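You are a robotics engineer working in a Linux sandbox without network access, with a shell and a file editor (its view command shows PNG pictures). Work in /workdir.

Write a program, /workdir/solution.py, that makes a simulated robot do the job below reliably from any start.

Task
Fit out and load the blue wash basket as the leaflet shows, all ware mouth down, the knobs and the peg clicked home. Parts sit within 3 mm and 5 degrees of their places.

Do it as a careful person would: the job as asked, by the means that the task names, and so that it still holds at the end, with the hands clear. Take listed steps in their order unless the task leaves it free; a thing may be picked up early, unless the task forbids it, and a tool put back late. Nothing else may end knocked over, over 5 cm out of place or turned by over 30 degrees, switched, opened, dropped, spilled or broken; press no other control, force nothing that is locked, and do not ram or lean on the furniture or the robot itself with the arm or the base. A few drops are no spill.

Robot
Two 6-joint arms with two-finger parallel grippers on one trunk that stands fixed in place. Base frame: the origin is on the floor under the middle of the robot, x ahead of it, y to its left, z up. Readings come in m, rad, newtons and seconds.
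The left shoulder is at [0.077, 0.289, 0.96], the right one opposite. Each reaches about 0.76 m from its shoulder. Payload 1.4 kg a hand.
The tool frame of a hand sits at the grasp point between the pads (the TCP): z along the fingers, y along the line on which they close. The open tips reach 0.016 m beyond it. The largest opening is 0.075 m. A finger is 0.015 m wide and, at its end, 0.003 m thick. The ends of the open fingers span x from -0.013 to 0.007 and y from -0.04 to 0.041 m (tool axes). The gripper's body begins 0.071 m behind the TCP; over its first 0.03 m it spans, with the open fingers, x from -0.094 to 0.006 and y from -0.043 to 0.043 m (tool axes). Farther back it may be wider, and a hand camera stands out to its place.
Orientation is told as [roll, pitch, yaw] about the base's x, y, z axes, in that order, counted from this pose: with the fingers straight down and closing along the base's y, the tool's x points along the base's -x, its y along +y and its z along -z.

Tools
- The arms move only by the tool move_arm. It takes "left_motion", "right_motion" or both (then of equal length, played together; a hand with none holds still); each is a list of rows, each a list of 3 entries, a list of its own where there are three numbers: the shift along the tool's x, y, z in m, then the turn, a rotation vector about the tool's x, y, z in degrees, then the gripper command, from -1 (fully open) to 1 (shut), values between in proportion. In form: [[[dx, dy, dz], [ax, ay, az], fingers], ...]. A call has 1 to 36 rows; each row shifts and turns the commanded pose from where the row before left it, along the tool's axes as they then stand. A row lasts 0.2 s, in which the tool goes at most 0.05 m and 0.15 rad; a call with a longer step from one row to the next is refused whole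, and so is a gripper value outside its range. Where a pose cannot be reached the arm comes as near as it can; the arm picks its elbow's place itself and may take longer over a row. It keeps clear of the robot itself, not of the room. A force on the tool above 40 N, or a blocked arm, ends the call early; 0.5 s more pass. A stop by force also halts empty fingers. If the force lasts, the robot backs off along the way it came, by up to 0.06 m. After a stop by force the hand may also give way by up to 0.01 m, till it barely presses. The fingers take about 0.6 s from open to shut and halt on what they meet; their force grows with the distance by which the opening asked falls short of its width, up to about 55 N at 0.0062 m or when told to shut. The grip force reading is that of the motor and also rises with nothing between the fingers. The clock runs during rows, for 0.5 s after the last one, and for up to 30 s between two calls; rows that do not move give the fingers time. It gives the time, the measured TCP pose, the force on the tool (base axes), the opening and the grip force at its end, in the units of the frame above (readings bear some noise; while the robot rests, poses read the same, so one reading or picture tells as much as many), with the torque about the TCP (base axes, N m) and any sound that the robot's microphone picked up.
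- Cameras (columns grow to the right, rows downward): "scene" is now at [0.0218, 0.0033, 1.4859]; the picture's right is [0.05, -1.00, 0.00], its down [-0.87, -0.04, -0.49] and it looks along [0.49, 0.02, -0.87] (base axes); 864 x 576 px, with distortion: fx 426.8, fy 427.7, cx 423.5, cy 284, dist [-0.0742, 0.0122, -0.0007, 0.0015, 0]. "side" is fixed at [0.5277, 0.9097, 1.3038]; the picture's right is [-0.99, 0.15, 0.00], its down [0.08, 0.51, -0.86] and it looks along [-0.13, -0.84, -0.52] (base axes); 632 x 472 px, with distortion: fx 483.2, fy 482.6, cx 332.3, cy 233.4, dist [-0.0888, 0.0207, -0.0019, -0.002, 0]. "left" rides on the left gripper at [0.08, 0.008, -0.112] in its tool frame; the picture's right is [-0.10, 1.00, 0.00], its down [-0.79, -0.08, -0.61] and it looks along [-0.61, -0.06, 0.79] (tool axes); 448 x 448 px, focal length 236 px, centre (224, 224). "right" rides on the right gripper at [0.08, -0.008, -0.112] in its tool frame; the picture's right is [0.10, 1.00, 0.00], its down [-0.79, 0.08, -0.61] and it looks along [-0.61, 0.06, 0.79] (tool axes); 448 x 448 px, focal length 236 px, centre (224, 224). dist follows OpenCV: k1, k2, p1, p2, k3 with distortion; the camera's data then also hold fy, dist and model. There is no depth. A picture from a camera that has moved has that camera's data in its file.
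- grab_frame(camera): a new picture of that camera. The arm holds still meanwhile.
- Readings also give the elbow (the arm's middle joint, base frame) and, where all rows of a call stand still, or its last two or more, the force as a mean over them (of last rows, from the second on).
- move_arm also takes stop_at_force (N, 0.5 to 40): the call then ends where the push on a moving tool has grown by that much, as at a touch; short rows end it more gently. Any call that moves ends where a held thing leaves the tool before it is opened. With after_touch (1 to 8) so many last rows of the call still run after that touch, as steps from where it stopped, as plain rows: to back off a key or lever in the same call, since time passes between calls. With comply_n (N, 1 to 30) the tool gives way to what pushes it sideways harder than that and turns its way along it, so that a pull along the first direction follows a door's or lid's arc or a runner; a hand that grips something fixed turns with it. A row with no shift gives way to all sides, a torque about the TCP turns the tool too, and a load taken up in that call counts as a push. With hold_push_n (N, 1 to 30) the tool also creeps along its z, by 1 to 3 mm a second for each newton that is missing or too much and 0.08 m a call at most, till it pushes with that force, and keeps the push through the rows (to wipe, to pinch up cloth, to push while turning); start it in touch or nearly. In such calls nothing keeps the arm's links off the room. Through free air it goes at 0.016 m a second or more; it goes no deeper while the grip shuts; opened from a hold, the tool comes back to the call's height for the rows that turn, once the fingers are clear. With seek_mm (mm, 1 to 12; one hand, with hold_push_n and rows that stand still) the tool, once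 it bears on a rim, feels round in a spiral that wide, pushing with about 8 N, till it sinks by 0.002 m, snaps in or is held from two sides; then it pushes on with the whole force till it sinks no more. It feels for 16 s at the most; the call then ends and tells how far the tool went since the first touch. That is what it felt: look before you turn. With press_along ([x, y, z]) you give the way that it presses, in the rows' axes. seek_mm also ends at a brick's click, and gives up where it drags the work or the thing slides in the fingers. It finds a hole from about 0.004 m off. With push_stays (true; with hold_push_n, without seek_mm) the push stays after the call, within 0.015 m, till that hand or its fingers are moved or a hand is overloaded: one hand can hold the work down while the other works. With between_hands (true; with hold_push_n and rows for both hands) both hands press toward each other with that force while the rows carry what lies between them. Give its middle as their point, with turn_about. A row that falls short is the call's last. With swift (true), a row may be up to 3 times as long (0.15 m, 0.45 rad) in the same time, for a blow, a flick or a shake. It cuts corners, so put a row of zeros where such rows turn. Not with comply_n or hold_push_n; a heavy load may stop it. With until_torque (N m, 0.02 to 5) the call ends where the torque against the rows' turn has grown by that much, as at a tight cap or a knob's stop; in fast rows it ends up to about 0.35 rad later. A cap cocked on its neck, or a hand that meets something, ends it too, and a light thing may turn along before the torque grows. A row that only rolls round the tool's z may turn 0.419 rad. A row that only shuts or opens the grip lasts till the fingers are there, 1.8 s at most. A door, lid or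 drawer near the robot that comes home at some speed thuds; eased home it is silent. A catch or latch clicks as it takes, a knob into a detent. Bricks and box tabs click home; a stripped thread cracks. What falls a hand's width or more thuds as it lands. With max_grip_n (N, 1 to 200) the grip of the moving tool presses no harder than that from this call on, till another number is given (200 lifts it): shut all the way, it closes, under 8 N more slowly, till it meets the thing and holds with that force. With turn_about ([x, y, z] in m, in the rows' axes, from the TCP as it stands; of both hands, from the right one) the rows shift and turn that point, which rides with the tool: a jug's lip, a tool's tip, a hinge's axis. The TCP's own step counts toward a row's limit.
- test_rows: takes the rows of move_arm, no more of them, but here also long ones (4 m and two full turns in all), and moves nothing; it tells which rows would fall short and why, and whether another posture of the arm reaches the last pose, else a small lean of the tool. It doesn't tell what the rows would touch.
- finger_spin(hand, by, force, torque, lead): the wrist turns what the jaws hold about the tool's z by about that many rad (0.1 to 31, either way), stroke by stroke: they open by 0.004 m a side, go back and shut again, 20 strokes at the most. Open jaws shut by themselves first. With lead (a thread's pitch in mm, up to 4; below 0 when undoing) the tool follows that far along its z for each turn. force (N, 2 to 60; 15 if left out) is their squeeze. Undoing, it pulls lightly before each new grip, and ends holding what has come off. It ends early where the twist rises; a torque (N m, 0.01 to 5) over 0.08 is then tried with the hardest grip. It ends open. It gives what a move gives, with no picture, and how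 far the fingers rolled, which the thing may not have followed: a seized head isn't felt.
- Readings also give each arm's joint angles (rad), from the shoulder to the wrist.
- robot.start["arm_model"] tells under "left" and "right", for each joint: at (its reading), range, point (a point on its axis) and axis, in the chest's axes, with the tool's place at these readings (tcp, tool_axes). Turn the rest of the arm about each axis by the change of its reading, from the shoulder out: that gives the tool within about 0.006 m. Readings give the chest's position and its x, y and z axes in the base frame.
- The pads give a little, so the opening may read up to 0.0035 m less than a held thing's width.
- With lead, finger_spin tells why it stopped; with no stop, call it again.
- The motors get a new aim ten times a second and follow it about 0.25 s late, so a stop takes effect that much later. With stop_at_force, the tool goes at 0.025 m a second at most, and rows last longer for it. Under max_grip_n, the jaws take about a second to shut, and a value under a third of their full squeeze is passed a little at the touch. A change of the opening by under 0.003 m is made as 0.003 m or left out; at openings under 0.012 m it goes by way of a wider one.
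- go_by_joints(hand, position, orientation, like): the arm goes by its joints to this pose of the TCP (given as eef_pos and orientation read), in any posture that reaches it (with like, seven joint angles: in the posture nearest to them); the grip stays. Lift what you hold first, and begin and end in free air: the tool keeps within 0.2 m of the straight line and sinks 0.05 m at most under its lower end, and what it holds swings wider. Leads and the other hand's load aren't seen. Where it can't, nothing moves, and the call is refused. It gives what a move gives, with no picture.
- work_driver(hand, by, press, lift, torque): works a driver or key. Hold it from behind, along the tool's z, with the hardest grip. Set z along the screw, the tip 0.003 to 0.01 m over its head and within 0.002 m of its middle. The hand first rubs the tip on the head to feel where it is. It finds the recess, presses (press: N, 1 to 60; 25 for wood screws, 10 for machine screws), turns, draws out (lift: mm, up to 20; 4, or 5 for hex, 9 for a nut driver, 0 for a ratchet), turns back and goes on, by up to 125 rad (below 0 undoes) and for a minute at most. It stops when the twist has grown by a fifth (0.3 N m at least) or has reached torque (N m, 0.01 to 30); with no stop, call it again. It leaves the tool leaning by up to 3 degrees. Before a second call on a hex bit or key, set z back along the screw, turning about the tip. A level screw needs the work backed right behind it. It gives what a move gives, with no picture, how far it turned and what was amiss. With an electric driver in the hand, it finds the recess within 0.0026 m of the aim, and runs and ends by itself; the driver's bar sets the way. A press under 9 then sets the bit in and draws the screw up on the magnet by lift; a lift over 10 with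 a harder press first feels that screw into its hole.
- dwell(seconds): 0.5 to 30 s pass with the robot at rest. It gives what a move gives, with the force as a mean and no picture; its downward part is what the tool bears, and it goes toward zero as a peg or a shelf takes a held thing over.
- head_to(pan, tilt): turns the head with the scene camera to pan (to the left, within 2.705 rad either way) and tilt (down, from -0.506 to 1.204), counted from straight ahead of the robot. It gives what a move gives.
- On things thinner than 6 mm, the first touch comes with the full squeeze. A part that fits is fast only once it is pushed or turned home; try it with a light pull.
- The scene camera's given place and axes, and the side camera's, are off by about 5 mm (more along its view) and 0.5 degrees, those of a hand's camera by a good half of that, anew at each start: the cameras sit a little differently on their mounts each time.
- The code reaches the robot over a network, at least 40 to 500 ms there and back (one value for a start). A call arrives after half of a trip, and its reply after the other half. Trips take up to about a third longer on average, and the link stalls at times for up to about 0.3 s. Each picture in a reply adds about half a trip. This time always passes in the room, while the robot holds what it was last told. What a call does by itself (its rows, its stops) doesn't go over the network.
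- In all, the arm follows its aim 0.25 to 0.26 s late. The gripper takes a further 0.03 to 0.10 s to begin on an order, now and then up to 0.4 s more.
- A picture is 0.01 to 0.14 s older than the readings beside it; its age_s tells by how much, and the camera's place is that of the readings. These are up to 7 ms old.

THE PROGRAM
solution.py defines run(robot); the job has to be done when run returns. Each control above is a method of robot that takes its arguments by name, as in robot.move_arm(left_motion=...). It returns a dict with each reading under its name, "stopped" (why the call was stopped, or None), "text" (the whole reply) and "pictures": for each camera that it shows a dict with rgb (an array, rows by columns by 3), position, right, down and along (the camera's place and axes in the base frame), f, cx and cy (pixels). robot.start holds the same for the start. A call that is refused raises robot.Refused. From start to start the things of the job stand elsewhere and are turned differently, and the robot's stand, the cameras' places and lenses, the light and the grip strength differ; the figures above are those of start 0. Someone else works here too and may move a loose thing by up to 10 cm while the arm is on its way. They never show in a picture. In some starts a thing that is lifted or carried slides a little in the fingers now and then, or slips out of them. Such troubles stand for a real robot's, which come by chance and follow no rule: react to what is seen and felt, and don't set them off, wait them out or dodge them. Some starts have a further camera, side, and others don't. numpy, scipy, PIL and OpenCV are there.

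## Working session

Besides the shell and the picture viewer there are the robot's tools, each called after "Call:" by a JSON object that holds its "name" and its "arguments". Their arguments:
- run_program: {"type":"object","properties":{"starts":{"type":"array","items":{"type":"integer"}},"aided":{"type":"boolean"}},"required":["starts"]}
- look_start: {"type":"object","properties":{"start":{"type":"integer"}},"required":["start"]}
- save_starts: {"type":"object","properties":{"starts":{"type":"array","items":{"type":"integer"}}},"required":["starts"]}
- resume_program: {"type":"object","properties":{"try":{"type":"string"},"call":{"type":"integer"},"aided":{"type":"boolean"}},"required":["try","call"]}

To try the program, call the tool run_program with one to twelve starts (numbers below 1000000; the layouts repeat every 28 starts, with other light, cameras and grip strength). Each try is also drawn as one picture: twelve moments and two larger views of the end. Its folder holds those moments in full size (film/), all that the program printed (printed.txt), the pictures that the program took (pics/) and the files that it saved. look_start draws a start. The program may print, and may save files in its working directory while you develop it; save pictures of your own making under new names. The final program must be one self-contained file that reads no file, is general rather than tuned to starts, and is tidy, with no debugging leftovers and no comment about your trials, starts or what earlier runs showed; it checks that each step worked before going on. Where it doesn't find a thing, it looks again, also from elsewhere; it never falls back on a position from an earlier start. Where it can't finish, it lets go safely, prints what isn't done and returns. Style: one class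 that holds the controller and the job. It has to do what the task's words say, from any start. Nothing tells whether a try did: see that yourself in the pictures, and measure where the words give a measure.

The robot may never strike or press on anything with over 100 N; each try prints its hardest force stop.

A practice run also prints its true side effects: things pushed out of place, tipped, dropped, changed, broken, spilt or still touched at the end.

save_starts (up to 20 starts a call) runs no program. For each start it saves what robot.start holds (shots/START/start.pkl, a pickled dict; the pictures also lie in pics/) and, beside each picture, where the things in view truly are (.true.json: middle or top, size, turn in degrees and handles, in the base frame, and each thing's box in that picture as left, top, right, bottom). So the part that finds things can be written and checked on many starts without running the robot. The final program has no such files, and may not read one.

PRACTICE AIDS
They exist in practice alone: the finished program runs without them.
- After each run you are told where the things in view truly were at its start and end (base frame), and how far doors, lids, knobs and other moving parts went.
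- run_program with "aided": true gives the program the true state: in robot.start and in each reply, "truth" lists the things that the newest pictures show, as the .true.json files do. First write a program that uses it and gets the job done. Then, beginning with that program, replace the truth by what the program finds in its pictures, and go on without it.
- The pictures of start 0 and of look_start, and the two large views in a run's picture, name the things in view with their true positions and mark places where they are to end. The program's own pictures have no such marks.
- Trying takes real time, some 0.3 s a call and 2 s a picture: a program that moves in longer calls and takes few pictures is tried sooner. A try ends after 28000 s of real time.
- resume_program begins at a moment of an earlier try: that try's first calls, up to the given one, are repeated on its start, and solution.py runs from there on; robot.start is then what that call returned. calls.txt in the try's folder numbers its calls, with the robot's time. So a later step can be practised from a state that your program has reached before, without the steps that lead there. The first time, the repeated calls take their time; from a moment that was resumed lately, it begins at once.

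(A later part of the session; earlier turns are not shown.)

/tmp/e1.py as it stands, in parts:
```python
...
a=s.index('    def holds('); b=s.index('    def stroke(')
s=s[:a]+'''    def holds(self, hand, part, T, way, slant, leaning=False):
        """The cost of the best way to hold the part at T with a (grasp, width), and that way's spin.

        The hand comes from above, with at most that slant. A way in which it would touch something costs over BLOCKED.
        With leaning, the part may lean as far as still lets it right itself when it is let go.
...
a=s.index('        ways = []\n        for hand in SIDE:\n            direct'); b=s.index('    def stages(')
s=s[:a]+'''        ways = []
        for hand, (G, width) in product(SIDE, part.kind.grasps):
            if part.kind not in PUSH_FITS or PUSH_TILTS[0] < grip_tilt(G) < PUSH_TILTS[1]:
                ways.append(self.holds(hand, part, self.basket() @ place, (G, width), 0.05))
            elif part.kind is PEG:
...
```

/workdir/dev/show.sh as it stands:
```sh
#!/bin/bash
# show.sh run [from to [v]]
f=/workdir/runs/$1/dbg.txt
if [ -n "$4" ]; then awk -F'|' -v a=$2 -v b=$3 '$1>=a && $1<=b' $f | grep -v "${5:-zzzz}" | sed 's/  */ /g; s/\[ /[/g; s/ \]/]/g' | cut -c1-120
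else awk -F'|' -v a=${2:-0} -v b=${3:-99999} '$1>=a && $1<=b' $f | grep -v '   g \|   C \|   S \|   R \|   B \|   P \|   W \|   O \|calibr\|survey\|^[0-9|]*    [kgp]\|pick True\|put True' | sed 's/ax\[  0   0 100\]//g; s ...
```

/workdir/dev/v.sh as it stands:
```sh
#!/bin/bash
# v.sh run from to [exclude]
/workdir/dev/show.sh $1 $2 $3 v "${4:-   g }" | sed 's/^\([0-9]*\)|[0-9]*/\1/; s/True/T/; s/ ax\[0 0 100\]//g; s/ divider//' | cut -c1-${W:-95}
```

Call:
{"name": "run_program", "arguments": {"starts": [337,341,344,347,348,350,352,353]}}

```text
start 337: the program ran to its end; ended at 1588 s after 799 calls; force stops 0; side effects: none; picture: runs/038_start337/film.png
truly, at the start (base frame, m): wash basket middle [0.516, -0.012, 0.789], turned 89.0 degrees; lower divider middle [0.366, 0.321, 0.767], turned -92.0 degrees; upper divider middle [0.434, 0.319, 0.767], turned -92.0 degrees; lower divider middle [0.4, 0.32, 0.767], turned -92.0 degrees; upper divider middle [0.468, 0.318, 0.767], turned -92.0 degrees; sauce pot middle [0.535, -0.311, 0.779], turned -92.0 degrees; sauce pot middle [0.454, -0.225, 0.779], turned -92.0 degrees; sauce pot middle [0.615, -0.396, 0.779], turned -92.0 degrees; tasting cup middle [0.449, -0.391, 0.781], turned -92.0 degrees; tasting cup middle [0.62, -0.23, 0.781], turned -92.0 degrees; tasting cup middle [0.452, -0.308, 0.781], turned -92.0 degrees; milk pot middle [0.532, -0.394, 0.779], turned -92.0 degrees; milk pot middle [0.537, -0.228, 0.779], turned -92.0 degrees; milk pot middle [0.618, -0.313, 0.779], turned -92.0 degrees; hold-down grid middle [0.607, 0.364, 0.761], turned 82.0 degrees; lock knob middle [0.311, -0.197, 0.75], turned -31.0 degrees
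truly, at the end (base frame, m): wash basket middle [0.406, -0.002, 0.789], turned -87.0 degrees; lower divider middle [0.449, 0.0, 0.767], turned 93.0 degrees; upper divider middle [0.415, 0.031, 0.767], turned -177.0 degrees; lower divider middle [0.384, -0.003, 0.767], turned 93.0 degrees; upper divider middle [0.418, -0.034, 0.767], turned -177.0 degrees; sauce pot middle [0.482, 0.003, 0.779], turned -50.0 degrees; sauce pot middle [0.477, 0.067, 0.779], turned -61.0 degrees; sauce pot middle [0.485, -0.062, 0.779], turned -31.0 degrees; tasting cup middle [0.417, -0.001, 0.781], turned -29.0 degrees; tasting cup middle [0.42, -0.067, 0.781], turned -150.0 degrees; tasting cup middle [0.414, 0.063, 0.781], turned -27.0 degrees; milk pot middle [0.351, -0.004, 0.779], turned -31.0 degrees; milk pot middle [0.349, 0.06, 0.779], turned -48.0 degrees; milk pot middle [0.355, -0.069, 0.779], turned -42.0 degrees; hold-down grid middle [0.417, -0.002, 0.833], turned 93.0 degrees; lock knob middle [0.411, 0.11, 0.835], turned 4.0 degrees
cpu 218 calls 799

start 341: the program ran to its end; ended at 1916 s after 858 calls; force stops 0; side effects: none; picture: runs/038_start341/film.png
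truly, at the start (base frame, m): wash basket middle [0.49, 0.147, 0.789], turned 170.0 degrees; lower divider middle [0.4, 0.452, 0.767], turned -90.0 degrees; upper divider middle [0.468, 0.452, 0.767], turned -90.0 degrees; lower divider middle [0.434, 0.452, 0.767], turned -90.0 degrees; upper divider middle [0.502, 0.452, 0.767], turned -90.0 degrees; sauce pot middle [0.568, -0.16, 0.779], turned -90.0 degrees; sauce pot middle [0.485, -0.077, 0.779], turned -90.0 degrees; sauce pot middle [0.651, -0.243, 0.779], turned -90.0 degrees; tasting cup middle [0.485, -0.243, 0.781], turned -90.0 degrees; tasting cup middle [0.651, -0.077, 0.781], turned -90.0 degrees; tasting cup middle [0.485, -0.16, 0.781], turned -90.0 degrees; milk pot middle [0.568, -0.243, 0.779], turned -90.0 degrees; milk pot middle [0.568, -0.077, 0.779], turned -90.0 degrees; milk pot middle [0.651, -0.16, 0.779], turned -90.0 degrees; hold-down grid middle [0.615, 0.453, 0.761], turned -90.0 degrees; lock knob middle [0.362, -0.113, 0.75], turned -105.0 degrees
truly, at the end (base frame, m): wash basket middle [0.437, 0.095, 0.789], turned -92.0 degrees; lower divider middle [0.48, 0.094, 0.767], turned 88.0 degrees; upper divider middle [0.449, 0.128, 0.767], turned 178.0 degrees; lower divider middle [0.415, 0.096, 0.767], turned 88.0 degrees; upper divider middle [0.446, 0.062, 0.767], turned 178.0 degrees; sauce pot middle [0.512, 0.093, 0.779], turned -63.0 degrees; sauce pot middle [0.514, 0.157, 0.779], turned -92.0 degrees; sauce pot middle [0.511, 0.028, 0.779], turned -43.0 degrees; tasting cup middle [0.45, 0.158, 0.781], turned -45.0 degrees; tasting cup middle [0.446, 0.031, 0.781], turned -133.0 degrees; tasting cup middle [0.449, 0.095, 0.781], turned -54.0 degrees; milk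 pot middle [0.385, 0.162, 0.779], turned -58.0 degrees; milk pot middle [0.382, 0.096, 0.779], turned -62.0 degrees; milk pot middle [0.38, 0.033, 0.779], turned -52.0 degrees; hold-down grid middle [0.448, 0.095, 0.833], turned -92.0 degrees; lock knob middle [0.452, 0.206, 0.835], turned -110.0 degrees
cpu 350 calls 858

start 344: the program ran to its end; ended at 1779 s after 899 calls; force stops 0; side effects: none; picture: runs/038_start344/film.png
truly, at the start (base frame, m): wash basket middle [0.539, 0.131, 0.789], turned 169.0 degrees; lower divider middle [0.4, 0.445, 0.767], turned -90.0 degrees; upper divider middle [0.468, 0.445, 0.767], turned -90.0 degrees; lower divider middle [0.434, 0.445, 0.767], turned -90.0 degrees; upper divider middle [0.502, 0.445, 0.767], turned -90.0 degrees; sauce pot middle [0.565, -0.162, 0.779], turned -89.0 degrees; sauce pot middle [0.481, -0.08, 0.779], turned -89.0 degrees; sauce pot middle [0.649, -0.244, 0.779], turned -89.0 degrees; tasting cup middle [0.483, -0.246, 0.781], turned -89.0 degrees; tasting cup middle [0.647, -0.078, 0.781], turned -89.0 degrees; tasting cup middle [0.482, -0.163, 0.781], turned -89.0 degrees; milk pot middle [0.566, -0.245, 0.779], turned -89.0 degrees; milk pot middle [0.564, -0.079, 0.779], turned -89.0 degrees; milk pot middle [0.648, -0.161, 0.779], turned -89.0 degrees; hold-down grid middle [0.655, 0.483, 0.761], turned 171.0 degrees; lock knob middle [0.378, -0.053, 0.758], turned -122.0 degrees
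truly, at the end (base frame, m): wash basket middle [0.433, 0.101, 0.789], turned -90.0 degrees; lower divider middle [0.475, 0.101, 0.767], turned 90.0 degrees; upper divider middle [0.443, 0.134, 0.767], turned 180.0 degrees; lower divider middle [0.41, 0.101, 0.767], turned 90.0 degrees; upper divider middle [0.443, 0.068, 0.767], turned 180.0 degrees; sauce pot middle [0.507, 0.101, 0.779], turned -52.0 degrees; sauce pot middle [0.507, 0.166, 0.779], turned -92.0 degrees; sauce pot middle [0.507, 0.036, 0.779], turned -48.0 degrees; tasting cup middle [0.444, 0.1, 0.781], turned -42.0 degrees; tasting cup middle [0.444, 0.037, 0.781], turned -128.0 degrees; tasting cup middle [0.444, 0.166, 0.781], turned -57.0 degrees; milk pot middle [0.378, 0.101, 0.779], turned -48.0 degrees; milk pot middle [0.378, 0.168, 0.779], turned -140.0 degrees; milk pot middle [0.378, 0.036, 0.779], turned -48.0 degrees; hold-down grid middle [0.443, 0.1, 0.833], turned 90.0 degrees; lock knob middle [0.443, 0.213, 0.835], turned -26.0 degrees
cpu 257 calls 899

start 347: the program ran to its end; ended at 1626 s after 786 calls; force stops 0; side effects: none; picture: runs/038_start347/film.png
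truly, at the start (base frame, m): wash basket middle [0.526, 0.007, 0.789], turned 91.0 degrees; lower divider middle [0.413, 0.306, 0.767], turned -92.0 degrees; upper divider middle [0.481, 0.304, 0.767], turned -92.0 degrees; lower divider middle [0.447, 0.305, 0.767], turned -92.0 degrees; upper divider middle [0.515, 0.303, 0.767], turned -92.0 degrees; sauce pot middle [0.57, -0.302, 0.779], turned -91.0 degrees; sauce pot middle [0.489, -0.217, 0.779], turned -91.0 degrees; sauce pot middle [0.651, -0.387, 0.779], turned -91.0 degrees; tasting cup middle [0.485, -0.383, 0.781], turned -91.0 degrees; tasting cup middle [0.655, -0.221, 0.781], turned -91.0 degrees; tasting cup middle [0.487, -0.3, 0.781], turned -91.0 degrees; milk pot middle [0.568, -0.385, 0.779], turned -91.0 degrees; milk pot middle [0.572, -0.219, 0.779], turned -91.0 degrees; milk pot middle [0.653, -0.304, 0.779], turned -91.0 degrees; hold-down grid middle [0.686, 0.374, 0.761], turned -119.0 degrees; lock knob middle [0.422, -0.195, 0.758], turned -118.0 degrees
truly, at the end (base frame, m): wash basket middle [0.43, -0.002, 0.789], turned -91.0 degrees; lower divider middle [0.407, -0.002, 0.767], turned 89.0 degrees; upper divider middle [0.439, -0.035, 0.767], turned 179.0 degrees; lower divider middle [0.472, -0.003, 0.767], turned 89.0 degrees; upper divider middle [0.44, 0.031, 0.767], turned 179.0 degrees; sauce pot middle [0.505, -0.003, 0.779], turned -52.0 degrees; sauce pot middle [0.505, 0.062, 0.779], turned -66.0 degrees; sauce pot middle [0.504, -0.067, 0.779], turned -54.0 degrees; tasting cup middle [0.44, -0.001, 0.781], turned -42.0 degrees; tasting cup middle [0.439, -0.067, 0.781], turned -145.0 degrees; tasting cup middle [0.441, 0.064, 0.781], turned -27.0 degrees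; milk pot middle [0.374, -0.001, 0.779], turned -25.0 degrees; milk pot middle [0.375, 0.063, 0.779], turned -55.0 degrees; milk pot middle [0.373, -0.067, 0.779], turned -44.0 degrees; hold-down grid middle [0.44, -0.003, 0.833], turned -91.0 degrees; lock knob middle [0.441, 0.109, 0.835], turned -80.0 degrees
cpu 212 calls 786

start 348: the program ran to its end; ended at 2392 s after 1168 calls; force stops 0; side effects: none; picture: runs/038_start348/film.png
truly, at the start (base frame, m): wash basket middle [0.487, 0.144, 0.789], turned 115.0 degrees; lower divider middle [0.4, 0.445, 0.767], turned -90.0 degrees; upper divider middle [0.468, 0.445, 0.767], turned -90.0 degrees; lower divider middle [0.434, 0.445, 0.767], turned -90.0 degrees; upper divider middle [0.502, 0.445, 0.767], turned -90.0 degrees; sauce pot middle [0.568, -0.16, 0.779], turned -90.0 degrees; sauce pot middle [0.485, -0.077, 0.779], turned -90.0 degrees; sauce pot middle [0.651, -0.243, 0.779], turned -90.0 degrees; tasting cup middle [0.485, -0.243, 0.781], turned -90.0 degrees; tasting cup middle [0.651, -0.077, 0.781], turned -90.0 degrees; tasting cup middle [0.485, -0.16, 0.781], turned -90.0 degrees; milk pot middle [0.568, -0.243, 0.779], turned -90.0 degrees; milk pot middle [0.568, -0.077, 0.779], turned -90.0 degrees; milk pot middle [0.651, -0.16, 0.779], turned -90.0 degrees; hold-down grid middle [0.664, 0.507, 0.761], turned 103.0 degrees; lock knob middle [0.361, -0.087, 0.75], turned 59.0 degrees
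truly, at the end (base frame, m): wash basket middle [0.417, 0.093, 0.789], turned -92.0 degrees; lower divider middle [0.459, 0.092, 0.767], turned 88.0 degrees; upper divider middle [0.428, 0.126, 0.767], turned 178.0 degrees; lower divider middle [0.395, 0.093, 0.767], turned 88.0 degrees; upper divider middle [0.426, 0.06, 0.767], turned 178.0 degrees; sauce pot middle [0.49, 0.026, 0.779], turned -151.0 degrees; sauce pot middle [0.495, 0.157, 0.779], turned -94.0 degrees; sauce pot middle [0.495, 0.092, 0.779], turned -53.0 degrees; tasting cup middle [0.43, 0.158, 0.781], turned -53.0 degrees; tasting cup middle [0.426, 0.028, 0.781], turned 167.0 degrees; tasting cup middle [0.428, 0.092, 0.781], turned -60.0 degrees; milk pot middle [0.365, 0.161, 0.779], turned -54.0 degrees; milk pot middle [0.362, 0.095, 0.779], turned -71.0 degrees; milk pot middle [0.36, 0.03, 0.779], turned -49.0 degrees; hold-down grid middle [0.663, 0.522, 0.761], turned 101.0 degrees; lock knob middle [0.361, -0.087, 0.75], turned 59.0 degrees
Not done: 1 x grid
Not done: 2 x knob
cpu 391 calls 1168

start 350: the program ran to its end; ended at 2261 s after 1021 calls; force stops 0; side effects: none; picture: runs/038_start350/film.png
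truly, at the start (base frame, m): wash basket middle [0.506, 0.036, 0.789], turned -10.0 degrees; lower divider middle [0.405, 0.344, 0.767], turned -89.0 degrees; upper divider middle [0.473, 0.345, 0.767], turned -89.0 degrees; lower divider middle [0.439, 0.344, 0.767], turned -89.0 degrees; upper divider middle [0.507, 0.345, 0.767], turned -89.0 degrees; sauce pot middle [0.585, -0.249, 0.779], turned -92.0 degrees; sauce pot middle [0.505, -0.163, 0.779], turned -92.0 degrees; sauce pot middle [0.665, -0.335, 0.779], turned -92.0 degrees; tasting cup middle [0.499, -0.329, 0.781], turned -92.0 degrees; tasting cup middle [0.671, -0.17, 0.781], turned -92.0 degrees; tasting cup middle [0.502, -0.246, 0.781], turned -92.0 degrees; milk pot middle [0.582, -0.332, 0.779], turned -92.0 degrees; milk pot middle [0.588, -0.166, 0.779], turned -92.0 degrees; milk pot middle [0.668, -0.253, 0.779], turned -92.0 degrees; hold-down grid middle [0.62, 0.347, 0.761], turned -89.0 degrees; lock knob middle [0.402, -0.131, 0.758], turned 85.0 degrees
truly, at the end (base frame, m): wash basket middle [0.45, 0.03, 0.789], turned -88.0 degrees; lower divider middle [0.428, 0.029, 0.767], turned 92.0 degrees; upper divider middle [0.459, 0.063, 0.767], turned -178.0 degrees; lower divider middle [0.493, 0.031, 0.767], turned 92.0 degrees; upper divider middle [0.462, -0.003, 0.767], turned -178.0 degrees; sauce pot middle [0.526, 0.033, 0.779], turned -63.0 degrees; sauce pot middle [0.524, 0.097, 0.779], turned -70.0 degrees; sauce pot middle [0.528, -0.031, 0.779], turned -63.0 degrees; tasting cup middle [0.459, 0.093, 0.781], turned -37.0 degrees; tasting cup middle [0.463, -0.035, 0.781], turned -156.0 degrees; tasting cup middle [0.46, 0.03, 0.781], turned -63.0 degrees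; milk pot middle [0.393, 0.091, 0.779], turned -34.0 degrees; milk pot middle [0.397, 0.029, 0.779], turned -51.0 degrees; milk pot middle [0.398, -0.036, 0.779], turned -46.0 degrees; hold-down grid middle [0.461, 0.029, 0.833], turned -88.0 degrees; lock knob middle [0.457, 0.141, 0.835], turned 78.0 degrees
cpu 263 calls 1021

start 352: the program ran to its end; ended at 1899 s after 933 calls; force stops 0; side effects: none; picture: runs/038_start352/film.png
truly, at the start (base frame, m): wash basket middle [0.447, 0.165, 0.789], turned -179.0 degrees; lower divider middle [0.35, 0.445, 0.767], turned -90.0 degrees; upper divider middle [0.418, 0.445, 0.767], turned -90.0 degrees; lower divider middle [0.384, 0.445, 0.767], turned -90.0 degrees; upper divider middle [0.452, 0.445, 0.767], turned -90.0 degrees; sauce pot middle [0.521, -0.154, 0.779], turned -87.0 degrees; sauce pot middle [0.434, -0.076, 0.779], turned -87.0 degrees; sauce pot middle [0.609, -0.232, 0.779], turned -87.0 degrees; tasting cup middle [0.443, -0.241, 0.781], turned -87.0 degrees; tasting cup middle [0.6, -0.066, 0.781], turned -87.0 degrees; tasting cup middle [0.439, -0.158, 0.781], turned -87.0 degrees; milk pot middle [0.526, -0.237, 0.779], turned -87.0 degrees; milk pot middle [0.517, -0.071, 0.779], turned -87.0 degrees; milk pot middle [0.604, -0.149, 0.779], turned -87.0 degrees; hold-down grid middle [0.579, 0.475, 0.761], turned 93.0 degrees; lock knob middle [0.362, -0.045, 0.758], turned 86.0 degrees
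truly, at the end (base frame, m): wash basket middle [0.393, 0.105, 0.789], turned -91.0 degrees; lower divider middle [0.435, 0.104, 0.767], turned 89.0 degrees; upper divider middle [0.403, 0.137, 0.767], turned 179.0 degrees; lower divider middle [0.37, 0.106, 0.767], turned 89.0 degrees; upper divider middle [0.402, 0.071, 0.767], turned 179.0 degrees; sauce pot middle [0.468, 0.102, 0.779], turned -63.0 degrees; sauce pot middle [0.468, 0.169, 0.779], turned -91.0 degrees; sauce pot middle [0.466, 0.038, 0.779], turned 34.0 degrees; tasting cup middle [0.401, 0.105, 0.781], turned -38.0 degrees; tasting cup middle [0.401, 0.039, 0.781], turned -150.0 degrees; tasting cup middle [0.405, 0.17, 0.781], turned -59.0 degrees; milk pot middle [0.34, 0.171, 0.779], turned -39.0 degrees; milk pot middle [0.339, 0.106, 0.779], turned -56.0 degrees; milk pot middle [0.337, 0.041, 0.779], turned -50.0 degrees; hold-down grid middle [0.403, 0.106, 0.833], turned 89.0 degrees; lock knob middle [0.405, 0.216, 0.835], turned 142.0 degrees
cpu 271 calls 933

start 353: the program ran to its end; ended at 1614 s after 754 calls; force stops 0; side effects: none; picture: runs/038_start353/film.png
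truly, at the start (base frame, m): wash basket middle [0.414, 0.153, 0.789], turned 70.0 degrees; lower divider middle [0.311, 0.456, 0.767], turned -89.0 degrees; upper divider middle [0.379, 0.457, 0.767], turned -89.0 degrees; lower divider middle [0.345, 0.457, 0.767], turned -89.0 degrees; upper divider middle [0.413, 0.458, 0.767], turned -89.0 degrees; sauce pot middle [0.468, -0.16, 0.779], turned -90.0 degrees; sauce pot middle [0.385, -0.077, 0.779], turned -90.0 degrees; sauce pot middle [0.551, -0.243, 0.779], turned -90.0 degrees; tasting cup middle [0.385, -0.243, 0.781], turned -90.0 degrees; tasting cup middle [0.551, -0.077, 0.781], turned -90.0 degrees; tasting cup middle [0.385, -0.16, 0.781], turned -90.0 degrees; milk pot middle [0.468, -0.243, 0.779], turned -90.0 degrees; milk pot middle [0.468, -0.077, 0.779], turned -90.0 degrees; milk pot middle [0.551, -0.16, 0.779], turned -90.0 degrees; hold-down grid middle [0.6, 0.487, 0.761], turned 177.0 degrees; lock knob middle [0.31, -0.077, 0.758], turned -90.0 degrees
truly, at the end (base frame, m): wash basket middle [0.381, 0.1, 0.789], turned -88.0 degrees; lower divider middle [0.424, 0.101, 0.767], turned 92.0 degrees; upper divider middle [0.39, 0.132, 0.767], turned -178.0 degrees; lower divider middle [0.358, 0.099, 0.767], turned 92.0 degrees; upper divider middle [0.392, 0.067, 0.767], turned -178.0 degrees; sauce pot middle [0.456, 0.101, 0.779], turned -70.0 degrees; sauce pot middle [0.453, 0.167, 0.779], turned -77.0 degrees; sauce pot middle [0.458, 0.036, 0.779], turned -48.0 degrees; tasting cup middle [0.392, 0.099, 0.781], turned -60.0 degrees; tasting cup middle [0.394, 0.036, 0.781], turned -109.0 degrees; tasting cup middle [0.389, 0.164, 0.781], turned -59.0 degrees; milk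 pot middle [0.324, 0.162, 0.779], turned -46.0 degrees; milk pot middle [0.326, 0.097, 0.779], turned -67.0 degrees; milk pot middle [0.329, 0.034, 0.779], turned -39.0 degrees; hold-down grid middle [0.392, 0.099, 0.833], turned 92.0 degrees; lock knob middle [0.388, 0.211, 0.835], turned -40.0 degrees
cpu 232 calls 754
```

```bash
cd /workdir; for r in 337 341 344 347 348 350 352 353; do echo == $r; grep -v "^[0-9|]*   " runs/038_start$r/dbg.txt | grep -i "False\|search\|set_aside\|thud\|refind" | cut -c1-110 | head -20; done; grep -n "STEP milk" runs/038_start348/dbg.txt
```

```text
== 337
38|95  refind True [533  14 740] ax[  0   0 100] -36
665|1341  pick False open 73.3 F 0
== 341
358|821 CHECK sauce pot False [ 1.9  0.  -0.1] 
554|1208  pick False open 60.1 F 0
559|1219  examine milk pot False [ 575 -254  778] ax[  0   0 100]   t2
563|1234  search milk pot True ['[574 -86 778] ax[  0   0 100]', '[ 658 -170  778] ax[  0   0 100]', '[ 560 -1
675|1478 CHECK milk pot False [2.7 0.3 0.1] 
743|1647  pick False open 72.8 F 0
== 344
36|92  refind True [503 135 740] ax[  0   0 100] -87
383|810 CHECK sauce pot False [-2.8 -3.9  0.1] 
572|1126 CHECK tasting cup False [-1.8  3.2  0. ] 
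671|1312 CHECK milk pot False [-4.3  3.   0.1] 
== 347
208|463  put False
209|464  set_aside True
411|854 CHECK sauce pot False [ 0.6 -2.2 -0. ] 
673|1386  pick False open 72.5 F 0
== 348
316|661 CHECK sauce pot False [-1.  -3.2  0.1] 
366|736 CHECK sauce pot False [1.7 4.8 0.1] 
573|1083 CHECK tasting cup False [-2.   0.5  0. ] 
624|1187  put False
647|1222  set_aside True
792|1566  refind False [433 110 740] ax[  0   0 100] -90
792|1566  put False
801|1586  set_aside True
829|1665  refind False [366 103 740] ax[  0   0 100] -114
829|1665  put False
846|1696  set_aside True
913|1851 CHECK tasting cup False [0.5 3.2 0. ] 
919|1866 CHECK tasting cup False [2.6 4.7 0. ] 
929|1892 CHECK milk pot False [0.5 2.5 0.1] 
935|1908 CHECK sauce pot False [-0.2  4.7 -0. ] 
1076|2175  pick False open 72.7 F 0
1084|2190  pick False open 73.1 F 0
1094|2217  pick False open 73.1 F 0
1102|2234  pick False open 72.9 F 0
1112|2261  pick False open 72.9 F 0
== 350
428|961 CHECK sauce pot False [-1.6  1.8 -0. ] 
525|1145 CHECK tasting cup False [-3.   1.3  0. ] 
646|1374 CHECK tasting cup False [-3.9  3.5  0.1] 
710|1520 CHECK tasting cup False [-1.7 -1.2  0.1] 
737|1581  search milk pot True ['[ 589 -329  778] ax[  0   0 100]', '[ 675 -250  778] ax[  0   0 100]', '[ 592
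856|1868 CHECK milk pot False [-2.3  2.3  0.1] 
== 352
362|736 CHECK sauce pot False [ 1.4 -1.1 -0. ] 
442|891 CHECK tasting cup False [-0.5  2.2  0. ] 
551|1100 CHECK tasting cup False [0.5 2.2 0. ] 
654|1295 CHECK milk pot False [-1.7  0.6  0.2] 
728|1454 CHECK milk pot False [ 1.9 -3.2  0. ] 
== 353
716:908|1836 STEP milk pot True
862:1071|2164 STEP milk pot True
```

```bash
cd /workdir; W=130 dev/v.sh 038_start348 1060 1168 NOTHING | head -90
```

```text
1066 C T 7 [-0.8 0.7 0.1] yaw 0.1 [-1.4 0.5 3.6]
1066 put T
1068 g T [0.2 1.3 0.3][0. 0.1 0.2] z112.1 [0.9 0.2 -0.6]
1071 B l T 0.48 0.67 n116 [1. -0.7 0.3][-0. -0.1 0.]
1071 P l milk basket T 0.77 n108 [0.4 -0.8 0.][0.1 -0.1 0.]
1071 CHECK milk pot T [0.1 -0. 0.] 
1071 STEP milk pot T
1071 PLAN grid [663 512 761] left tilt 40 w60 -> place [425 96 833] t0
1074 P l grid table T 0.77 n380 [-20.2 -1.3 3.9][0.8 -0.1 0.2]
1075 g T [1.2 0.9 0.3][0.2 -0. -0.2] z84.7 [1.8 1.4 -1.9]
1076 P l grid table T 0.76 n435 [-0.2 0.9 1.2][0.1 -0.1 0.3]
1076 pick False open 72.7 F 0
1076 PLAN grid [643 511 766] ax[0 -2 100] left tilt 36 w60 -> place [425 96 833] t0
1078 P l grid table T 0.77 n458 [-0.2 -0.5 -1.4][0. 0. -0.2]
1079 g T [0.1 -0.5 1.8][0.2 -0.2 0.] z58.4 [-0.9 0. 0.7]
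1080 g T [0.1 -0.4 1.1][-0. 0.1 0.] z35.7 [-0.1 1.1 0.8]
1083 g T [-1.9 0.2 -4.1][0. 0.5 0.2] z52.5 [-0.1 -0.3 -1.]
1084 g T [0.6 -0.2 -1.][-0.1 0.2 -0.] z81.5 [-0.9 -0.8 -1.]
1084 pick False open 73.1 F 0
1089 examine grid T [663 515 761] x[-22 98 0] t10
1089 PLAN grid [663 515 761] left tilt 40 w60 -> place [425 96 833] t0
1092 P l grid table T 0.78 n367 [-20.6 -4.7 3.9][0.8 -0.1 -0.1]
1093 g T [-0.4 1.9 -0.6][0.2 0.2 0.3] z83.8 [1.9 0. 0.3]
1094 P l grid table T 0.76 n446 [0.4 -0.1 1.][0.1 -0. 0.]
1094 pick False open 73.1 F 0
1094 PLAN grid [643 511 766] ax[0 -2 100] left tilt 31 w60 -> place [425 96 833] t0
1096 P l grid table T 0.79 n493 [-0. 0.1 -1.1][0. 0.1 0.]
1097 g T [-0.5 -1.1 -2.6][0.1 0.1 -0.] z54.6 [0.4 0.2 0.3]
1098 g T [-1.4 -1. -2.][-0.1 0.3 -0.1] z33.2 [-1.4 -1.1 2.]
1101 g T [2. 0.8 2.7][0.3 -0.2 0.] z59.9 [0.6 0.3 0.4]
1102 g T [-3. -1.3 -9.6][-0.4 1.1 0.1] z80.3 [0. 0. -0.3]
1102 pick False open 72.9 F 0
1107 examine grid T [664 516 761] x[-22 98 0] t9
1107 PLAN grid [664 516 761] left tilt 36 w60 -> place [425 96 833] t0
1110 P l grid table T 0.80 n412 [-20.8 -5.5 4.1][0.8 -0.1 -0.1]
1111 g T [0.8 0.7 0.7][-0.1 -0.3 -0.] z85.7 [2.6 1.6 0.]
1112 P l grid table T 0.78 n462 [-0.4 -0.3 0.8][0.1 -0. 0.1]
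1112 pick False open 72.9 F 0
1112 PLAN grid [643 510 766] ax[0 -2 100] left tilt 31 w60 -> place [425 96 833] t0
1114 P l grid table T 0.77 n491 [0. -0. -1.2][0. 0.1 0.]
1115 g T [-0.9 -0.4 -2.7][-0. 0.6 -0.1] z54.5 [0.4 -0.1 0.2]
1116 g T [1.2 -0.4 -1.8][0. -0. -0.1] z33.3 [-1.5 -1.4 2.8]
1119 g T [-0.1 0.1 -2.9][-0. -0. 0.1] z54.2 [0. 0. -0.9]
1120 g T [1. -0.3 -1.1][0.1 -0.1 -0.1] z83.1 [0.1 -0.8 -0.6]
1120 pick False open 72.7 F 0
1125 examine grid T [662 531 761] x[-20 98 0] t10
1125 PLAN grid [662 531 761] left tilt 40 w60 -> place [425 96 833] t0
1128 P l grid table T 0.77 n380 [-19.9 -4.8 4.3][0.8 -0.1 -0.1]
1129 g T [0.5 1.2 0.9][-0.1 0.2 0.1] z85.8 [2.2 1.2 0.]
1130 P l grid table T 0.76 n437 [-0. 0.3 0.9][0.1 -0. 0.1]
1130 pick False open 72.7 F 0
1130 PLAN grid [642 526 766] ax[0 -2 100] left tilt 36 w60 -> place [425 96 833] t0
1132 P l grid table T 0.79 n466 [-0.1 -0.5 -1.1][-0. 0. -0.]
1133 g T [0.1 -1.6 -0.9][-0.4 0. -0.] z56.2 [0.2 0.4 0.]
1134 g T [1. -0.2 -0.3][0.1 -0.2 -0.1] z56.7 [2. 0.3 0.2]
1135 g T [0.4 1.4 2.7][0.3 -0.1 0.1] z37.7 [1.1 -0.3 0.9]
1138 g T [-0.3 0.2 -2.1][-0.2 0.3 -0.1] z54.9 [-0.4 0.2 -1.]
1139 g T [-0.9 -1. -2.1][-0. -0. -0.] z82.8 [-0.5 0.5 0.1]
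1139 pick False open 73.1 F 0
1144 examine grid T [663 531 761] x[-20 98 0] t8
1144 PLAN grid [663 531 761] left tilt 40 w60 -> place [425 96 833] t0
1147 P l grid table T 0.78 n376 [-21.2 -4.8 4.2][0.8 -0.1 -0.1]
1148 g T [-0.5 0.7 0.9][-0. 0.2 0.1] z85.6 [2.6 1.3 0.]
1149 P l grid table T 0.76 n441 [0.3 0.3 0.9][0.1 -0. 0.1]
1149 pick False open 73.1 F 0
1149 PLAN grid [642 526 766] ax[0 -2 100] left tilt 36 w60 -> place [425 96 833] t0
1151 P l grid table T 0.78 n466 [-0.2 -0.5 -1.1][-0. 0.1 0.]
1152 g T [0.1 0.2 -0.4][0. -0.1 0.1] z56.6 [-0.2 -0.1 0.1]
1153 g T [0.1 -0.2 1.4][0.1 0.1 -0.2] z36.4 [1.1 0.1 0.6]
1156 g T [-0. -0.7 -0.9][-0.1 0.1 0.] z56.1 [0.4 0.3 -0.2]
1157 g T [-0.3 -0.1 -0.4][-0. 0. 0.] z85.7 [-1.3 0. -1.1]
1157 pick False open 72.7 F 0
1162 examine grid T [663 531 761] x[-20 98 0] t8
1162 PLAN grid [663 531 761] left tilt 40 w60 -> place [425 96 833] t0
1165 P l grid table T 0.78 n393 [-21.4 -4.9 4.5][0.8 -0.1 -0.1]
1166 g T [-2. 1.5 -0.7][0.1 0.3 0.4] z84.4 [1.6 0.6 -0.1]
1167 P l grid table T 0.75 n441 [0.2 0.2 0.7][0.1 -0. 0.1]
1167 pick False open 72.7 F 0
1167 STEP grid False
```

```bash
cd /workdir; W=130 dev/v.sh 038_start337 655 680 NOTHING; W=130 dev/v.sh 038_start341 733 755 NOTHING;  W=130 dev/v.sh 038_start347 663 685 NOTHING; sed -n 1,72p src/g_plan.py; sed -n 127,214p src/c_models.py
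```

```text
656 P l grid table T 0.74 n450 [-13.3 4.2 -5.][0.6 0.4 -0.4]
657 g T [-0.9 -0.5 -6.][-0.4 0.6 0.1] z71.3 [2.6 1.1 0.1]
658 P l grid table T 0.71 n455 [-0.6 0.7 0.7][0.3 0.1 0.1]
659 g T [2.2 -0.4 5.][-0.4 -0.6 -0.2] z55.1 [-0.2 0. 0.7]
660 g T [0.5 -0.5 0.8][-0.2 -0.3 -0.2] z50.9 [0.1 0.3 -0.2]
661 g T [0.5 -1.3 1.3][-0.2 -0.3 -0.3] z29.4 [0.4 0.4 -0.6]
664 g T [-2.4 0.4 -6.7][0.1 0.5 -0.1] z43.4 [-0.5 -0.6 -1.]
665 g T [-2.1 1.1 -6.3][-0.2 0.8 0.2] z67.1 [1. 0. -0.7]
665 pick False open 73.3 F 0
670 examine grid T [602 365 755] ax[2 -1 100] x[14 99 1] t12
670 PLAN grid [602 365 755] ax[2 -1 100] left tilt 25 w60 -> place [414 -5 833] t0
673 P l grid table T 0.78 n500 [0.9 -1.1 0.][-0. -0.4 0.3]
674 g T [0.2 -0.6 2.][0.2 -0.2 0.1] z50.5 [0.5 -0.2 -0.3]
675 g T [0. 0.2 -0.7][0.1 -0.1 -0.2] z25.8 [0.3 -0.2 -0.6]
676 pick T open 59.7 F 45
677 g T [-3. -0.4 -7.4][-0.2 1. -0.] z67.2 [1.5 0.6 -2.2]
678 P l grid left T 0.71 n371 [-0.9 0.2 0.3][0.1 -0.1 0.1]
735 P l grid table T 0.73 n426 [-15.7 1.6 0.5][0.4 0.2 -0.3]
736 g T [-1.2 1. -4.8][-0.2 0.6 0.] z77.7 [1.8 0.7 0.9]
737 P l grid table T 0.71 n449 [-0.1 0.5 0.8][0.1 0. 0.]
738 g T [-1. -0. -1.4][0. 0.1 -0.] z53.9 [0.5 0.1 0.7]
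739 g T [1.1 -0.7 0.6][0. -0. -0.1] z33.9 [0.3 -0.1 0.4]
742 g T [-0.2 -0.4 -3.5][-0. 0.2 -0.1] z51.8 [1. -0.1 -0.2]
743 g T [-0.5 -0.1 -3.1][-0. 0.1 0.] z78.7 [0.4 0. -1.4]
743 pick False open 72.8 F 0
748 examine grid T [622 448 761] x[0 100 0] t56
748 PLAN grid [622 448 761] left tilt 31 w60 -> place [452 90 833] t0
751 P l grid table T 0.78 n493 [0.8 -0.6 0.6][0.3 0.2 0.]
752 g T [-0.6 -1. 0.7][0. 0.2 -0.1] z54.8 [1. -0.4 0.]
753 g T [0.4 0.1 1.8][0. -0.2 -0.1] z33.8 [-0.4 0.4 1.7]
754 pick T open 59.5 F 41
755 g T [-4.8 -1.4 -8.6][-0.4 1.2 -0.] z73.0 [0.7 -0.8 -1.1]
664 P l grid table T 0.79 n409 [-12.6 11.9 0.8][0.5 -0.1 -0.3]
665 g T [-0.8 0.7 -5.5][-0.1 0.3 -0.] z75.9 [-1. -0.9 -0.1]
666 P l grid table T 0.77 n480 [-0.5 1.3 0.7][0.1 -0.1 0.2]
667 g T [0.8 0.3 5.][0.1 -0.5 0.1] z59.1 [-0.4 -0.5 0.1]
668 g T [0.4 0.5 3.2][0.1 -0.3 -0.] z35.3 [0.4 0.3 0.4]
669 g T [-0.9 0.4 0.7][0.1 0.1 0.] z32.9 [-3.2 -0.1 -0.5]
672 g T [-3. -0.6 -10.2][-0.3 0.9 0.] z43.9 [-0.4 0.4 -0.9]
673 g T [-0.6 -0.9 -5.9][-0.1 0.4 0.] z68.0 [-0.2 0.5 0.1]
673 pick False open 72.5 F 0
678 examine grid T [689 378 761] x[48 88 0] t13
678 PLAN grid [689 378 761] left tilt 40 w60 -> place [442 -3 833] t0
681 P l grid table T 0.83 n521 [0. -0. 1.][0.5 -0.1 -0.1]
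682 g T [-1.2 -0.2 -1.8][-0.1 0.3 0.1] z51.7 [-1.3 0.2 -0.1]
683 g T [0.3 -0.2 0.9][0.1 0.1 0.1] z54.4 [-2.7 -0.3 -0.5]
684 g T [-0.7 0.3 0.6][0.1 0.2 0.] z32.2 [0. 0.4 0.5]
685 pick T open 59.4 F 41
    # ------------------------------------------------------------ planning

    def posture_cost(self, hand, T):
        """How awkward the arm's posture is with the tool at T; infinite when it cannot be had."""
        q = self.joints(hand, T)
        if q is None:
            return np.inf
        margins = np.minimum(q - JOINT_LOW, JOINT_HIGH - q)
        if margins.min() < 0.06 or q[2] < 0.44:
            return np.inf
        return (3 * max(0, 1 - margins.min() / 0.3) ** 2 + 3 * max(0, (0.9 - q[2]) / 0.4) ** 2
                + 0.25 * q[5] ** 2 + 0.6 * (q[4] - np.pi / 2) ** 2)

    def raised(self, hand, T, height, slant=0.8):
        """T lifted by that height and drawn toward the shoulder as far as the reach needs, or None."""
        inward = unit(np.array([0.06 - T[0, 3], 0.3 * SIDE[hand] - T[1, 3], 0]))
        for pull in np.arange(0, slant * height + 1e-6, 0.003):
            lifted = shifted(T, height * UP + pull * inward)
            if self.posture_cost(hand, lifted) < np.inf:
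                return lifted
        return None

    def spheres(self, hand, poses, opening, part=None):
        """For each tool pose, spheres that stand for the hand, the wrist and the part that the hand holds."""
        own, (offsets, shift), spheres = hand_spheres(hand, opening), self.errors(hand), []
        if part:
            own = np.vstack([own, np.c_[apply(part.T, part.kind.surface), np.zeros(len(part.kind.surface))]])
        for T in poses:
            q = self.joints(hand, T)
            arm = np.zeros((4, 4)) if q is None else arm_spheres(hand, q + offsets) + [*shift, 0]
            spheres.append(np.vstack([np.c_[apply(T, own[:, :3]), own[:, 3]], arm]))
        return np.array(spheres)

    def other_arm(self, hand):
        other = OTHER[hand]
        return self.spheres(other, [self.tool(other)], self.opening(other))[0]

    def holds(self, hand, part, T, way, slant, leaning=False):
        """The cost of the best way to hold the part at T with a (grasp, width), and that way's spin.

        The hand comes from above, with at most that slant. A way in which it would brush something costs over
        BLOCKED, and over twice that if it would run into it.
        With leaning, the part may lean as far as still lets it right itself when it is let go.
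        """
        kind, (G, width), ways = part.kind, way, []
        spins = kind.leaning if leaning else kind.spins
        tools = T @ spins @ G
        roll = 0.17 + abs(T[2, 2]) * np.hypot(*T[:2, 2]) if kind.round else 0.8
        usable = (tools[:, 2, 2] < -0.4) & (np.abs(tools[:, 2, 1]) < roll)
        for spin, tool in zip(spins[usable], tools[usable]):
            lean = np.arccos(min(1, -tool[2, 2]))
            cost = self.posture_cost(hand, tool) + (lean / rad(27 + 23 * slant)) ** 2 + 3 * tool[2, 1] ** 2
            top = self.raised(hand, tool, HOVER, slant) if cost < np.inf else None
            if top is not None:
                cost += 0.3 * self.posture_cost(hand, top) + 6 * max(0, tool[2, 0] - 0.15) + 18 * (1 - spin[2, 2])
                ways.append((cost, spin, tool, top))
        if not ways:
            return np.inf, None
        solids = self.bounds + self.standing(part)
        parked = self.spheres(OTHER[hand], [PARKED[OTHER[hand]]], FULL_OPENING)[0, FINGER_SPHERES:]
        poses = [X for _, _, tool, top in ways for X in (tool, shifted(tool, (top - tool)[:3, 3] / 2))]
        spheres = self.spheres(hand, poses, width + kind.leeway)
        room, spare, above = (gaps(spheres, group).reshape(-1, 2).min(1)
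                              for group in (solids, self.loose_things(part), [TABLE_TOP] + self.trays))
        apart = sphere_gaps(spheres[1::2, FINGER_SPHERES:] + [0, 0, 0.04, 0], parked) - ARM_GAP
        body = gaps(spheres[::2, FINGER_SPHERES:], [TABLE_TOP, (kind.form, T)] + self.trays + solids)
        room = np.min([room, spare - 0.003, body - 0.003, apart], axis=0)
        costs = ([way[0] for way in ways] + 5 * np.maximum(0, 1 - room / 0.012) ** 2
                 + 4 * np.maximum(0, 0.5 - above / 0.004) + 20 * (room < 0)
                 + BLOCKED * ((room < -0.003) | (above < -0.006)) + BLOCKED * ((room < -0.01) | (above < -0.009)))
        return costs.min(), ways[costs.argmin()][1]

def grasp(height, tilt, along=0.0, yaw=0.0):
    """The tool's pose in a part's frame, with the pads at that height and so far along it toward the camera."""
    return pose(turn=rz(yaw)) @ pose([-along, 0, height], tool_axes(0, rad(tilt))) @ pose(-PAD)


def grip_tilt(G):
    """The tilt in degrees of a grasp across a part's axis; not a number for one along it."""
    return np.degrees(np.arctan2(-G[2, 0], -G[2, 2])) if abs(G[2, 1]) < 0.5 else np.nan


def make_kind(name, form, grip_at, width, squeeze, entry, places, turn=0.0):
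    """A sort of part: where and how hard it is gripped, and how far above its place it starts to engage."""
    corners, is_round = np.vstack(form.hulls), len(form.rounds) > 0
    if is_round:
        tilts = [-150, -135, -120, -105, -90, -75, -60, -52, -46, -40, -30, -20, -10, 0,
                 10, 18, 25, 31, 36, 40, 43, 46, 52, 56, 60, 64, 75, 90, 105, 120, 135, 150]
        heights = grip_at * np.sign(90 - np.abs(tilts))
        radii = np.interp([*heights, grip_at], form.rounds[:, 2:4].ravel(), form.rounds[:, 4:6].ravel())
        grasps = [(grasp(height, tilt), width + 2 * (radius - radii[-1]))
                  for height, tilt, radius in zip(heights, tilts, radii)]
        if name == "peg":
            grasps = [(G if abs(tilt) < 30 else grasp(0, tilt) @ pose([0, 0, -0.003]), width)
                      for tilt, (G, _) in zip(tilts, grasps)]
        low, high = corners[:, 2].min(), corners[:, 2].max()
        grasps += [(pose([0, 0, (low + high) / 2], rx(s * np.pi / 2)) @ grasp(0, 0), high - low) for s in (1, -1)]
    else:
        along = 0.02 if width < 0.005 else 0.0
        grasps = [(grasp(grip_at, tilt, along), width) for tilt in (-10, 0, 10, 18, 25, 31, 36, 40)]
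        if form is GRID_SHAPE:
            grasps += [(grasp(grip_at, tilt, yaw=np.pi / 2), 0.06) for tilt in (0, 10, 18, 25, 31, 36, 40)]
        else:
            grasps += [(pose([x, 0, 0], rx(rad(roll))) @ grasp(height, tilt, yaw=yaw), 0.038)
                       for x, yaw in product((-0.055, 0.055), (0, np.pi))
                       for height, tilt, roll in ((0.0007, -27, 90), (0.0022, -14, 90), (0.0034, 0, 90),
                                                  (0.0043, 25, 90), (0.0004, 0, 78), (0.0004, 0, 102))]
    below = -corners[:, 2].min()
    feet = np.array([[x, 0, -below] for x in ([0] if is_round else corners[:, 0].max() * np.array([-1, 1]))])
    spins = np.array([pose(turn=rz(rad(a))) for a in range(0, 360, 10 if is_round else 180)])
    leans = [ry(share * np.arctan2(corners[:, 0].max(), below)) for share in (-0.56, -0.3, 0, 0.3, 0.56)]
    leaning = np.array([spin @ pose((-(corners @ lean[2]).min() - below) * UP, lean)
                        for lean in leans for spin in spins])
    return Record(name=name, form=form, corners=corners, below=below, feet=feet, surface=surface(form), round=is_round,
                  grasps=grasps, spins=spins, leaning=leaning, leeway=0.011 if width < 0.025 else 0.014,
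                  squeeze=squeeze, entry=entry, places=[pose([x, y, z + below], rz(turn)) for x, y, z in places])


def ware_row(y):
    return [(x, y, FLOOR) for x in (-CELL, 0, CELL)]


PEG = make_kind("peg", turned_shape("purple", [0, 0.0015, 0.013, 0.0131, 0.028, 0.031],
                                    [0.0026, 0.0038, 0.0038, 0.01, 0.01, 0.008], 0.022),
                0.002, 0.02, 40, 0.013, [(0, -POST, RIM - 0.013)])
LOWER = make_kind("lower divider", divider_shape("orange", 1), 0.009, 0.003, 20, 0.038,
                  [(0, CELL / 2, FLOOR), (0, -CELL / 2, FLOOR)])
UPPER = make_kind("upper divider", divider_shape("yellow", -1), 0.009, 0.003, 20, 0.038,
                  [(-CELL / 2, 0, FLOOR), (CELL / 2, 0, FLOOR)], np.pi / 2)
SAUCE_POT = make_kind("sauce pot",
                      turned_shape("steel", [0, 0.003, 0.0595, 0.062], [0.0265, 0.0249, 0.0202, 0.019], 0.031),
                      0.018, 0.042, 14, 0.038, ware_row(CELL))
TASTING_CUP = make_kind("tasting cup", turned_shape("red", [0, 0.064, 0.066], [0.0254, 0.0186, 0.0175], 0.033),
                        0.019, 0.039, 12, 0.038, ware_row(0))
MILK_POT = make_kind("milk pot", turned_shape("green", [0, 0.008, 0.02, 0.04, 0.0573, 0.061],
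                                              [0.025, 0.022, 0.0234, 0.0233, 0.0224, 0.0197], 0.0305),
                     0.017, 0.044, 14, 0.038, ware_row(-CELL))
GRID = make_kind("grid", GRID_SHAPE, 0.003, 0.012, 45, STUD_TOP - GRID_SEAT, [(0, 0, GRID_SEAT)])
KNOB = make_kind("knob", turned_shape("dark", [0, 0.015, 0.018, 0.02], [0.0114, 0.0114, 0.0104, 0.006], 0.01),
                 0.0025, 0.022, 45, STUD_TOP - GRID_SEAT - 0.005, [(x, 0, GRID_SEAT + 0.005) for x in (-POST, POST)])
WARE, DIVIDERS, PUSH_FITS = (SAUCE_POT, TASTING_CUP, MILK_POT), (LOWER, UPPER), (PEG, KNOB)
STEPS = (PEG, *DIVIDERS, *WARE, GRID, KNOB)


# Ways to take hold of the basket, by a wall or by the end of a handle, each with the opening that it needs.
BASKET_GRASPS = [(pose(turn=rz(side * np.pi / 2)) @ pose([along * s, out, 0], rz(way)) @ grasp(height, tilt, 0.007),
                  opening)
                 for sides, along, out, height, opening in ((range(4), 0.066, INNER + 0.002, RIM - 0.013, 0.021),
                                                            ((1, 3), 0.034, POST, HANDLE_TOP - 0.01, 0.033))
                 for side, s, way, tilt in product(sides, (1, -1), (0, np.pi), (0, 15, 30))]


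def stroke_point(slope):
    """Where the peg's head is, from the holder's top, when its pin slopes so much toward the holder and touches it."""
    height = min(PEG.below * np.cos(max(slope, 0)) - 0.008, 0.014)
    return np.array([-0.0137 - (PEG.below * np.sin(slope) if slope > 0 else height * np.tan(slope)), 0, height])


# The tilts of a grasp in which a peg or knob is pushed home: from, to and best.
PUSH_TILTS, BEST_TILT = (-1, 26), 15
```

```bash
cd /workdir; python3 -c "
import cv2,numpy as np
fs=['038_start348/o1074_Pl','038_start348/o1076_Pl','038_start337/o0656_Pl','038_start341/o0735_Pl','038_start347/o0664_Pl','038_start347/o0681_Pl']
ims=[cv2.resize(cv2.imread(f'runs/{f}.jpg'),None,fx=.75,fy=.75,interpolation=cv2.INTER_AREA) for f in fs]
cv2.imwrite('v/a.png',np.vstack([np.hstack(ims[:2]),np.hstack(ims[2:4]),np.hstack(ims[4:])]))"; grep -n "GRID" src/c_models.py | head -20; for r in runs/036_start* runs/038_start*; do echo $r $(grep -A6 "PLAN grid" $r/dbg.txt | grep "P . grid table" | head -1); done
```

```text
114:GRID_PITCH, GRID_FACE, GRID_SEAT = np.array([0.0195, 0.0214]), -0.008, 0.08
115:GRID_HOLES = [frame_edges(x - 0.0072, x + 0.0072, y - 0.0081, y + 0.0081, GRID_FACE, 2, 2, -1)
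116:              for x in np.arange(-4.5, 5) * GRID_PITCH[0] for y in np.arange(-3.5, 4) * GRID_PITCH[1]]
117:GRID_BORDER = [line_edges([a * x0, b * y0, GRID_FACE], [a * x1, b * y1, GRID_FACE], [a * ox, b * oy, 0], n)
122:GRID_SHAPE = shape("grey", [(-0.1, 0.1, -0.088, 0.088, -0.013, GRID_FACE),
123:                            (-0.1225, 0.1225, -0.035, 0.035, -0.013, GRID_FACE),
124:                            (-0.03, 0.03, -0.006, 0.006, GRID_FACE, 0.013)], edges=GRID_HOLES + GRID_BORDER)
155:        if form is GRID_SHAPE:
192:GRID = make_kind("grid", GRID_SHAPE, 0.003, 0.012, 45, STUD_TOP - GRID_SEAT, [(0, 0, GRID_SEAT)])
194:                 0.0025, 0.022, 45, STUD_TOP - GRID_SEAT - 0.005, [(x, 0, GRID_SEAT + 0.005) for x in (-POST, POST)])
196:STEPS = (PEG, *DIVIDERS, *WARE, GRID, KNOB)
runs/036_start312 738|1354 P l grid table True 0.68 n426 [-16.1 -4.8 -0.4][0.4 0.2 0.1]
runs/036_start320
runs/036_start321 703|1553 P l grid table True 0.82 n491 [-0.2 -0.5 -1.3][ 0.5 -0.1 0. ]
runs/036_start323 700|1410 P l grid table True 0.68 n436 [-14.4 3.2 -0.9][ 0.3 0. -0.1]
runs/036_start328 747|1423 P l grid table True 0.83 n565 [ 6.3 1.6 -3.9][0.3 0.3 0.2]
runs/036_start329 613|1264 P l grid table True 0.80 n480 [ 2.9 2. -1.4][0.7 0. 0.2]
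runs/036_start331 706|1377 P l grid table True 0.77 n438 [-14.8 3.3 -1.7][ 0.7 0. -0.3]
runs/036_start334 694|1282 P l grid table True 0.76 n443 [-15.9 0.8 1.4][ 0.3 -0. -0.1]
runs/038_start337 656|1323 P l grid table True 0.74 n450 [-13.3 4.2 -5. ][ 0.6 0.4 -0.4]
runs/038_start341 735|1629 P l grid table True 0.73 n426 [-15.7 1.6 0.5][ 0.4 0.2 -0.3]
runs/038_start344 793|1577 P l grid table True 0.80 n427 [-15.5 5.5 2. ][ 0.6 -0.3 0.2]
runs/038_start347 664|1368 P l grid table True 0.79 n409 [-12.6 11.9 0.8][ 0.5 -0.1 -0.3]
runs/038_start348 1074|2172 P l grid table True 0.77 n380 [-20.2 -1.3 3.9][ 0.8 -0.1 0.2]
runs/038_start350 920|2042 P l grid table True 0.79 n505 [ 4.9 1.5 -1.6][ 0.5 0.3 -0. ]
runs/038_start352 801|1623 P l grid table True 0.75 n513 [5.9 2.2 2.1][ 0.4 -0. -0.1]
runs/038_start353 656|1408 P l grid table True 0.81 n451 [-16.4 4.3 -0.6][ 0.3 -0.2 -0.1]
```

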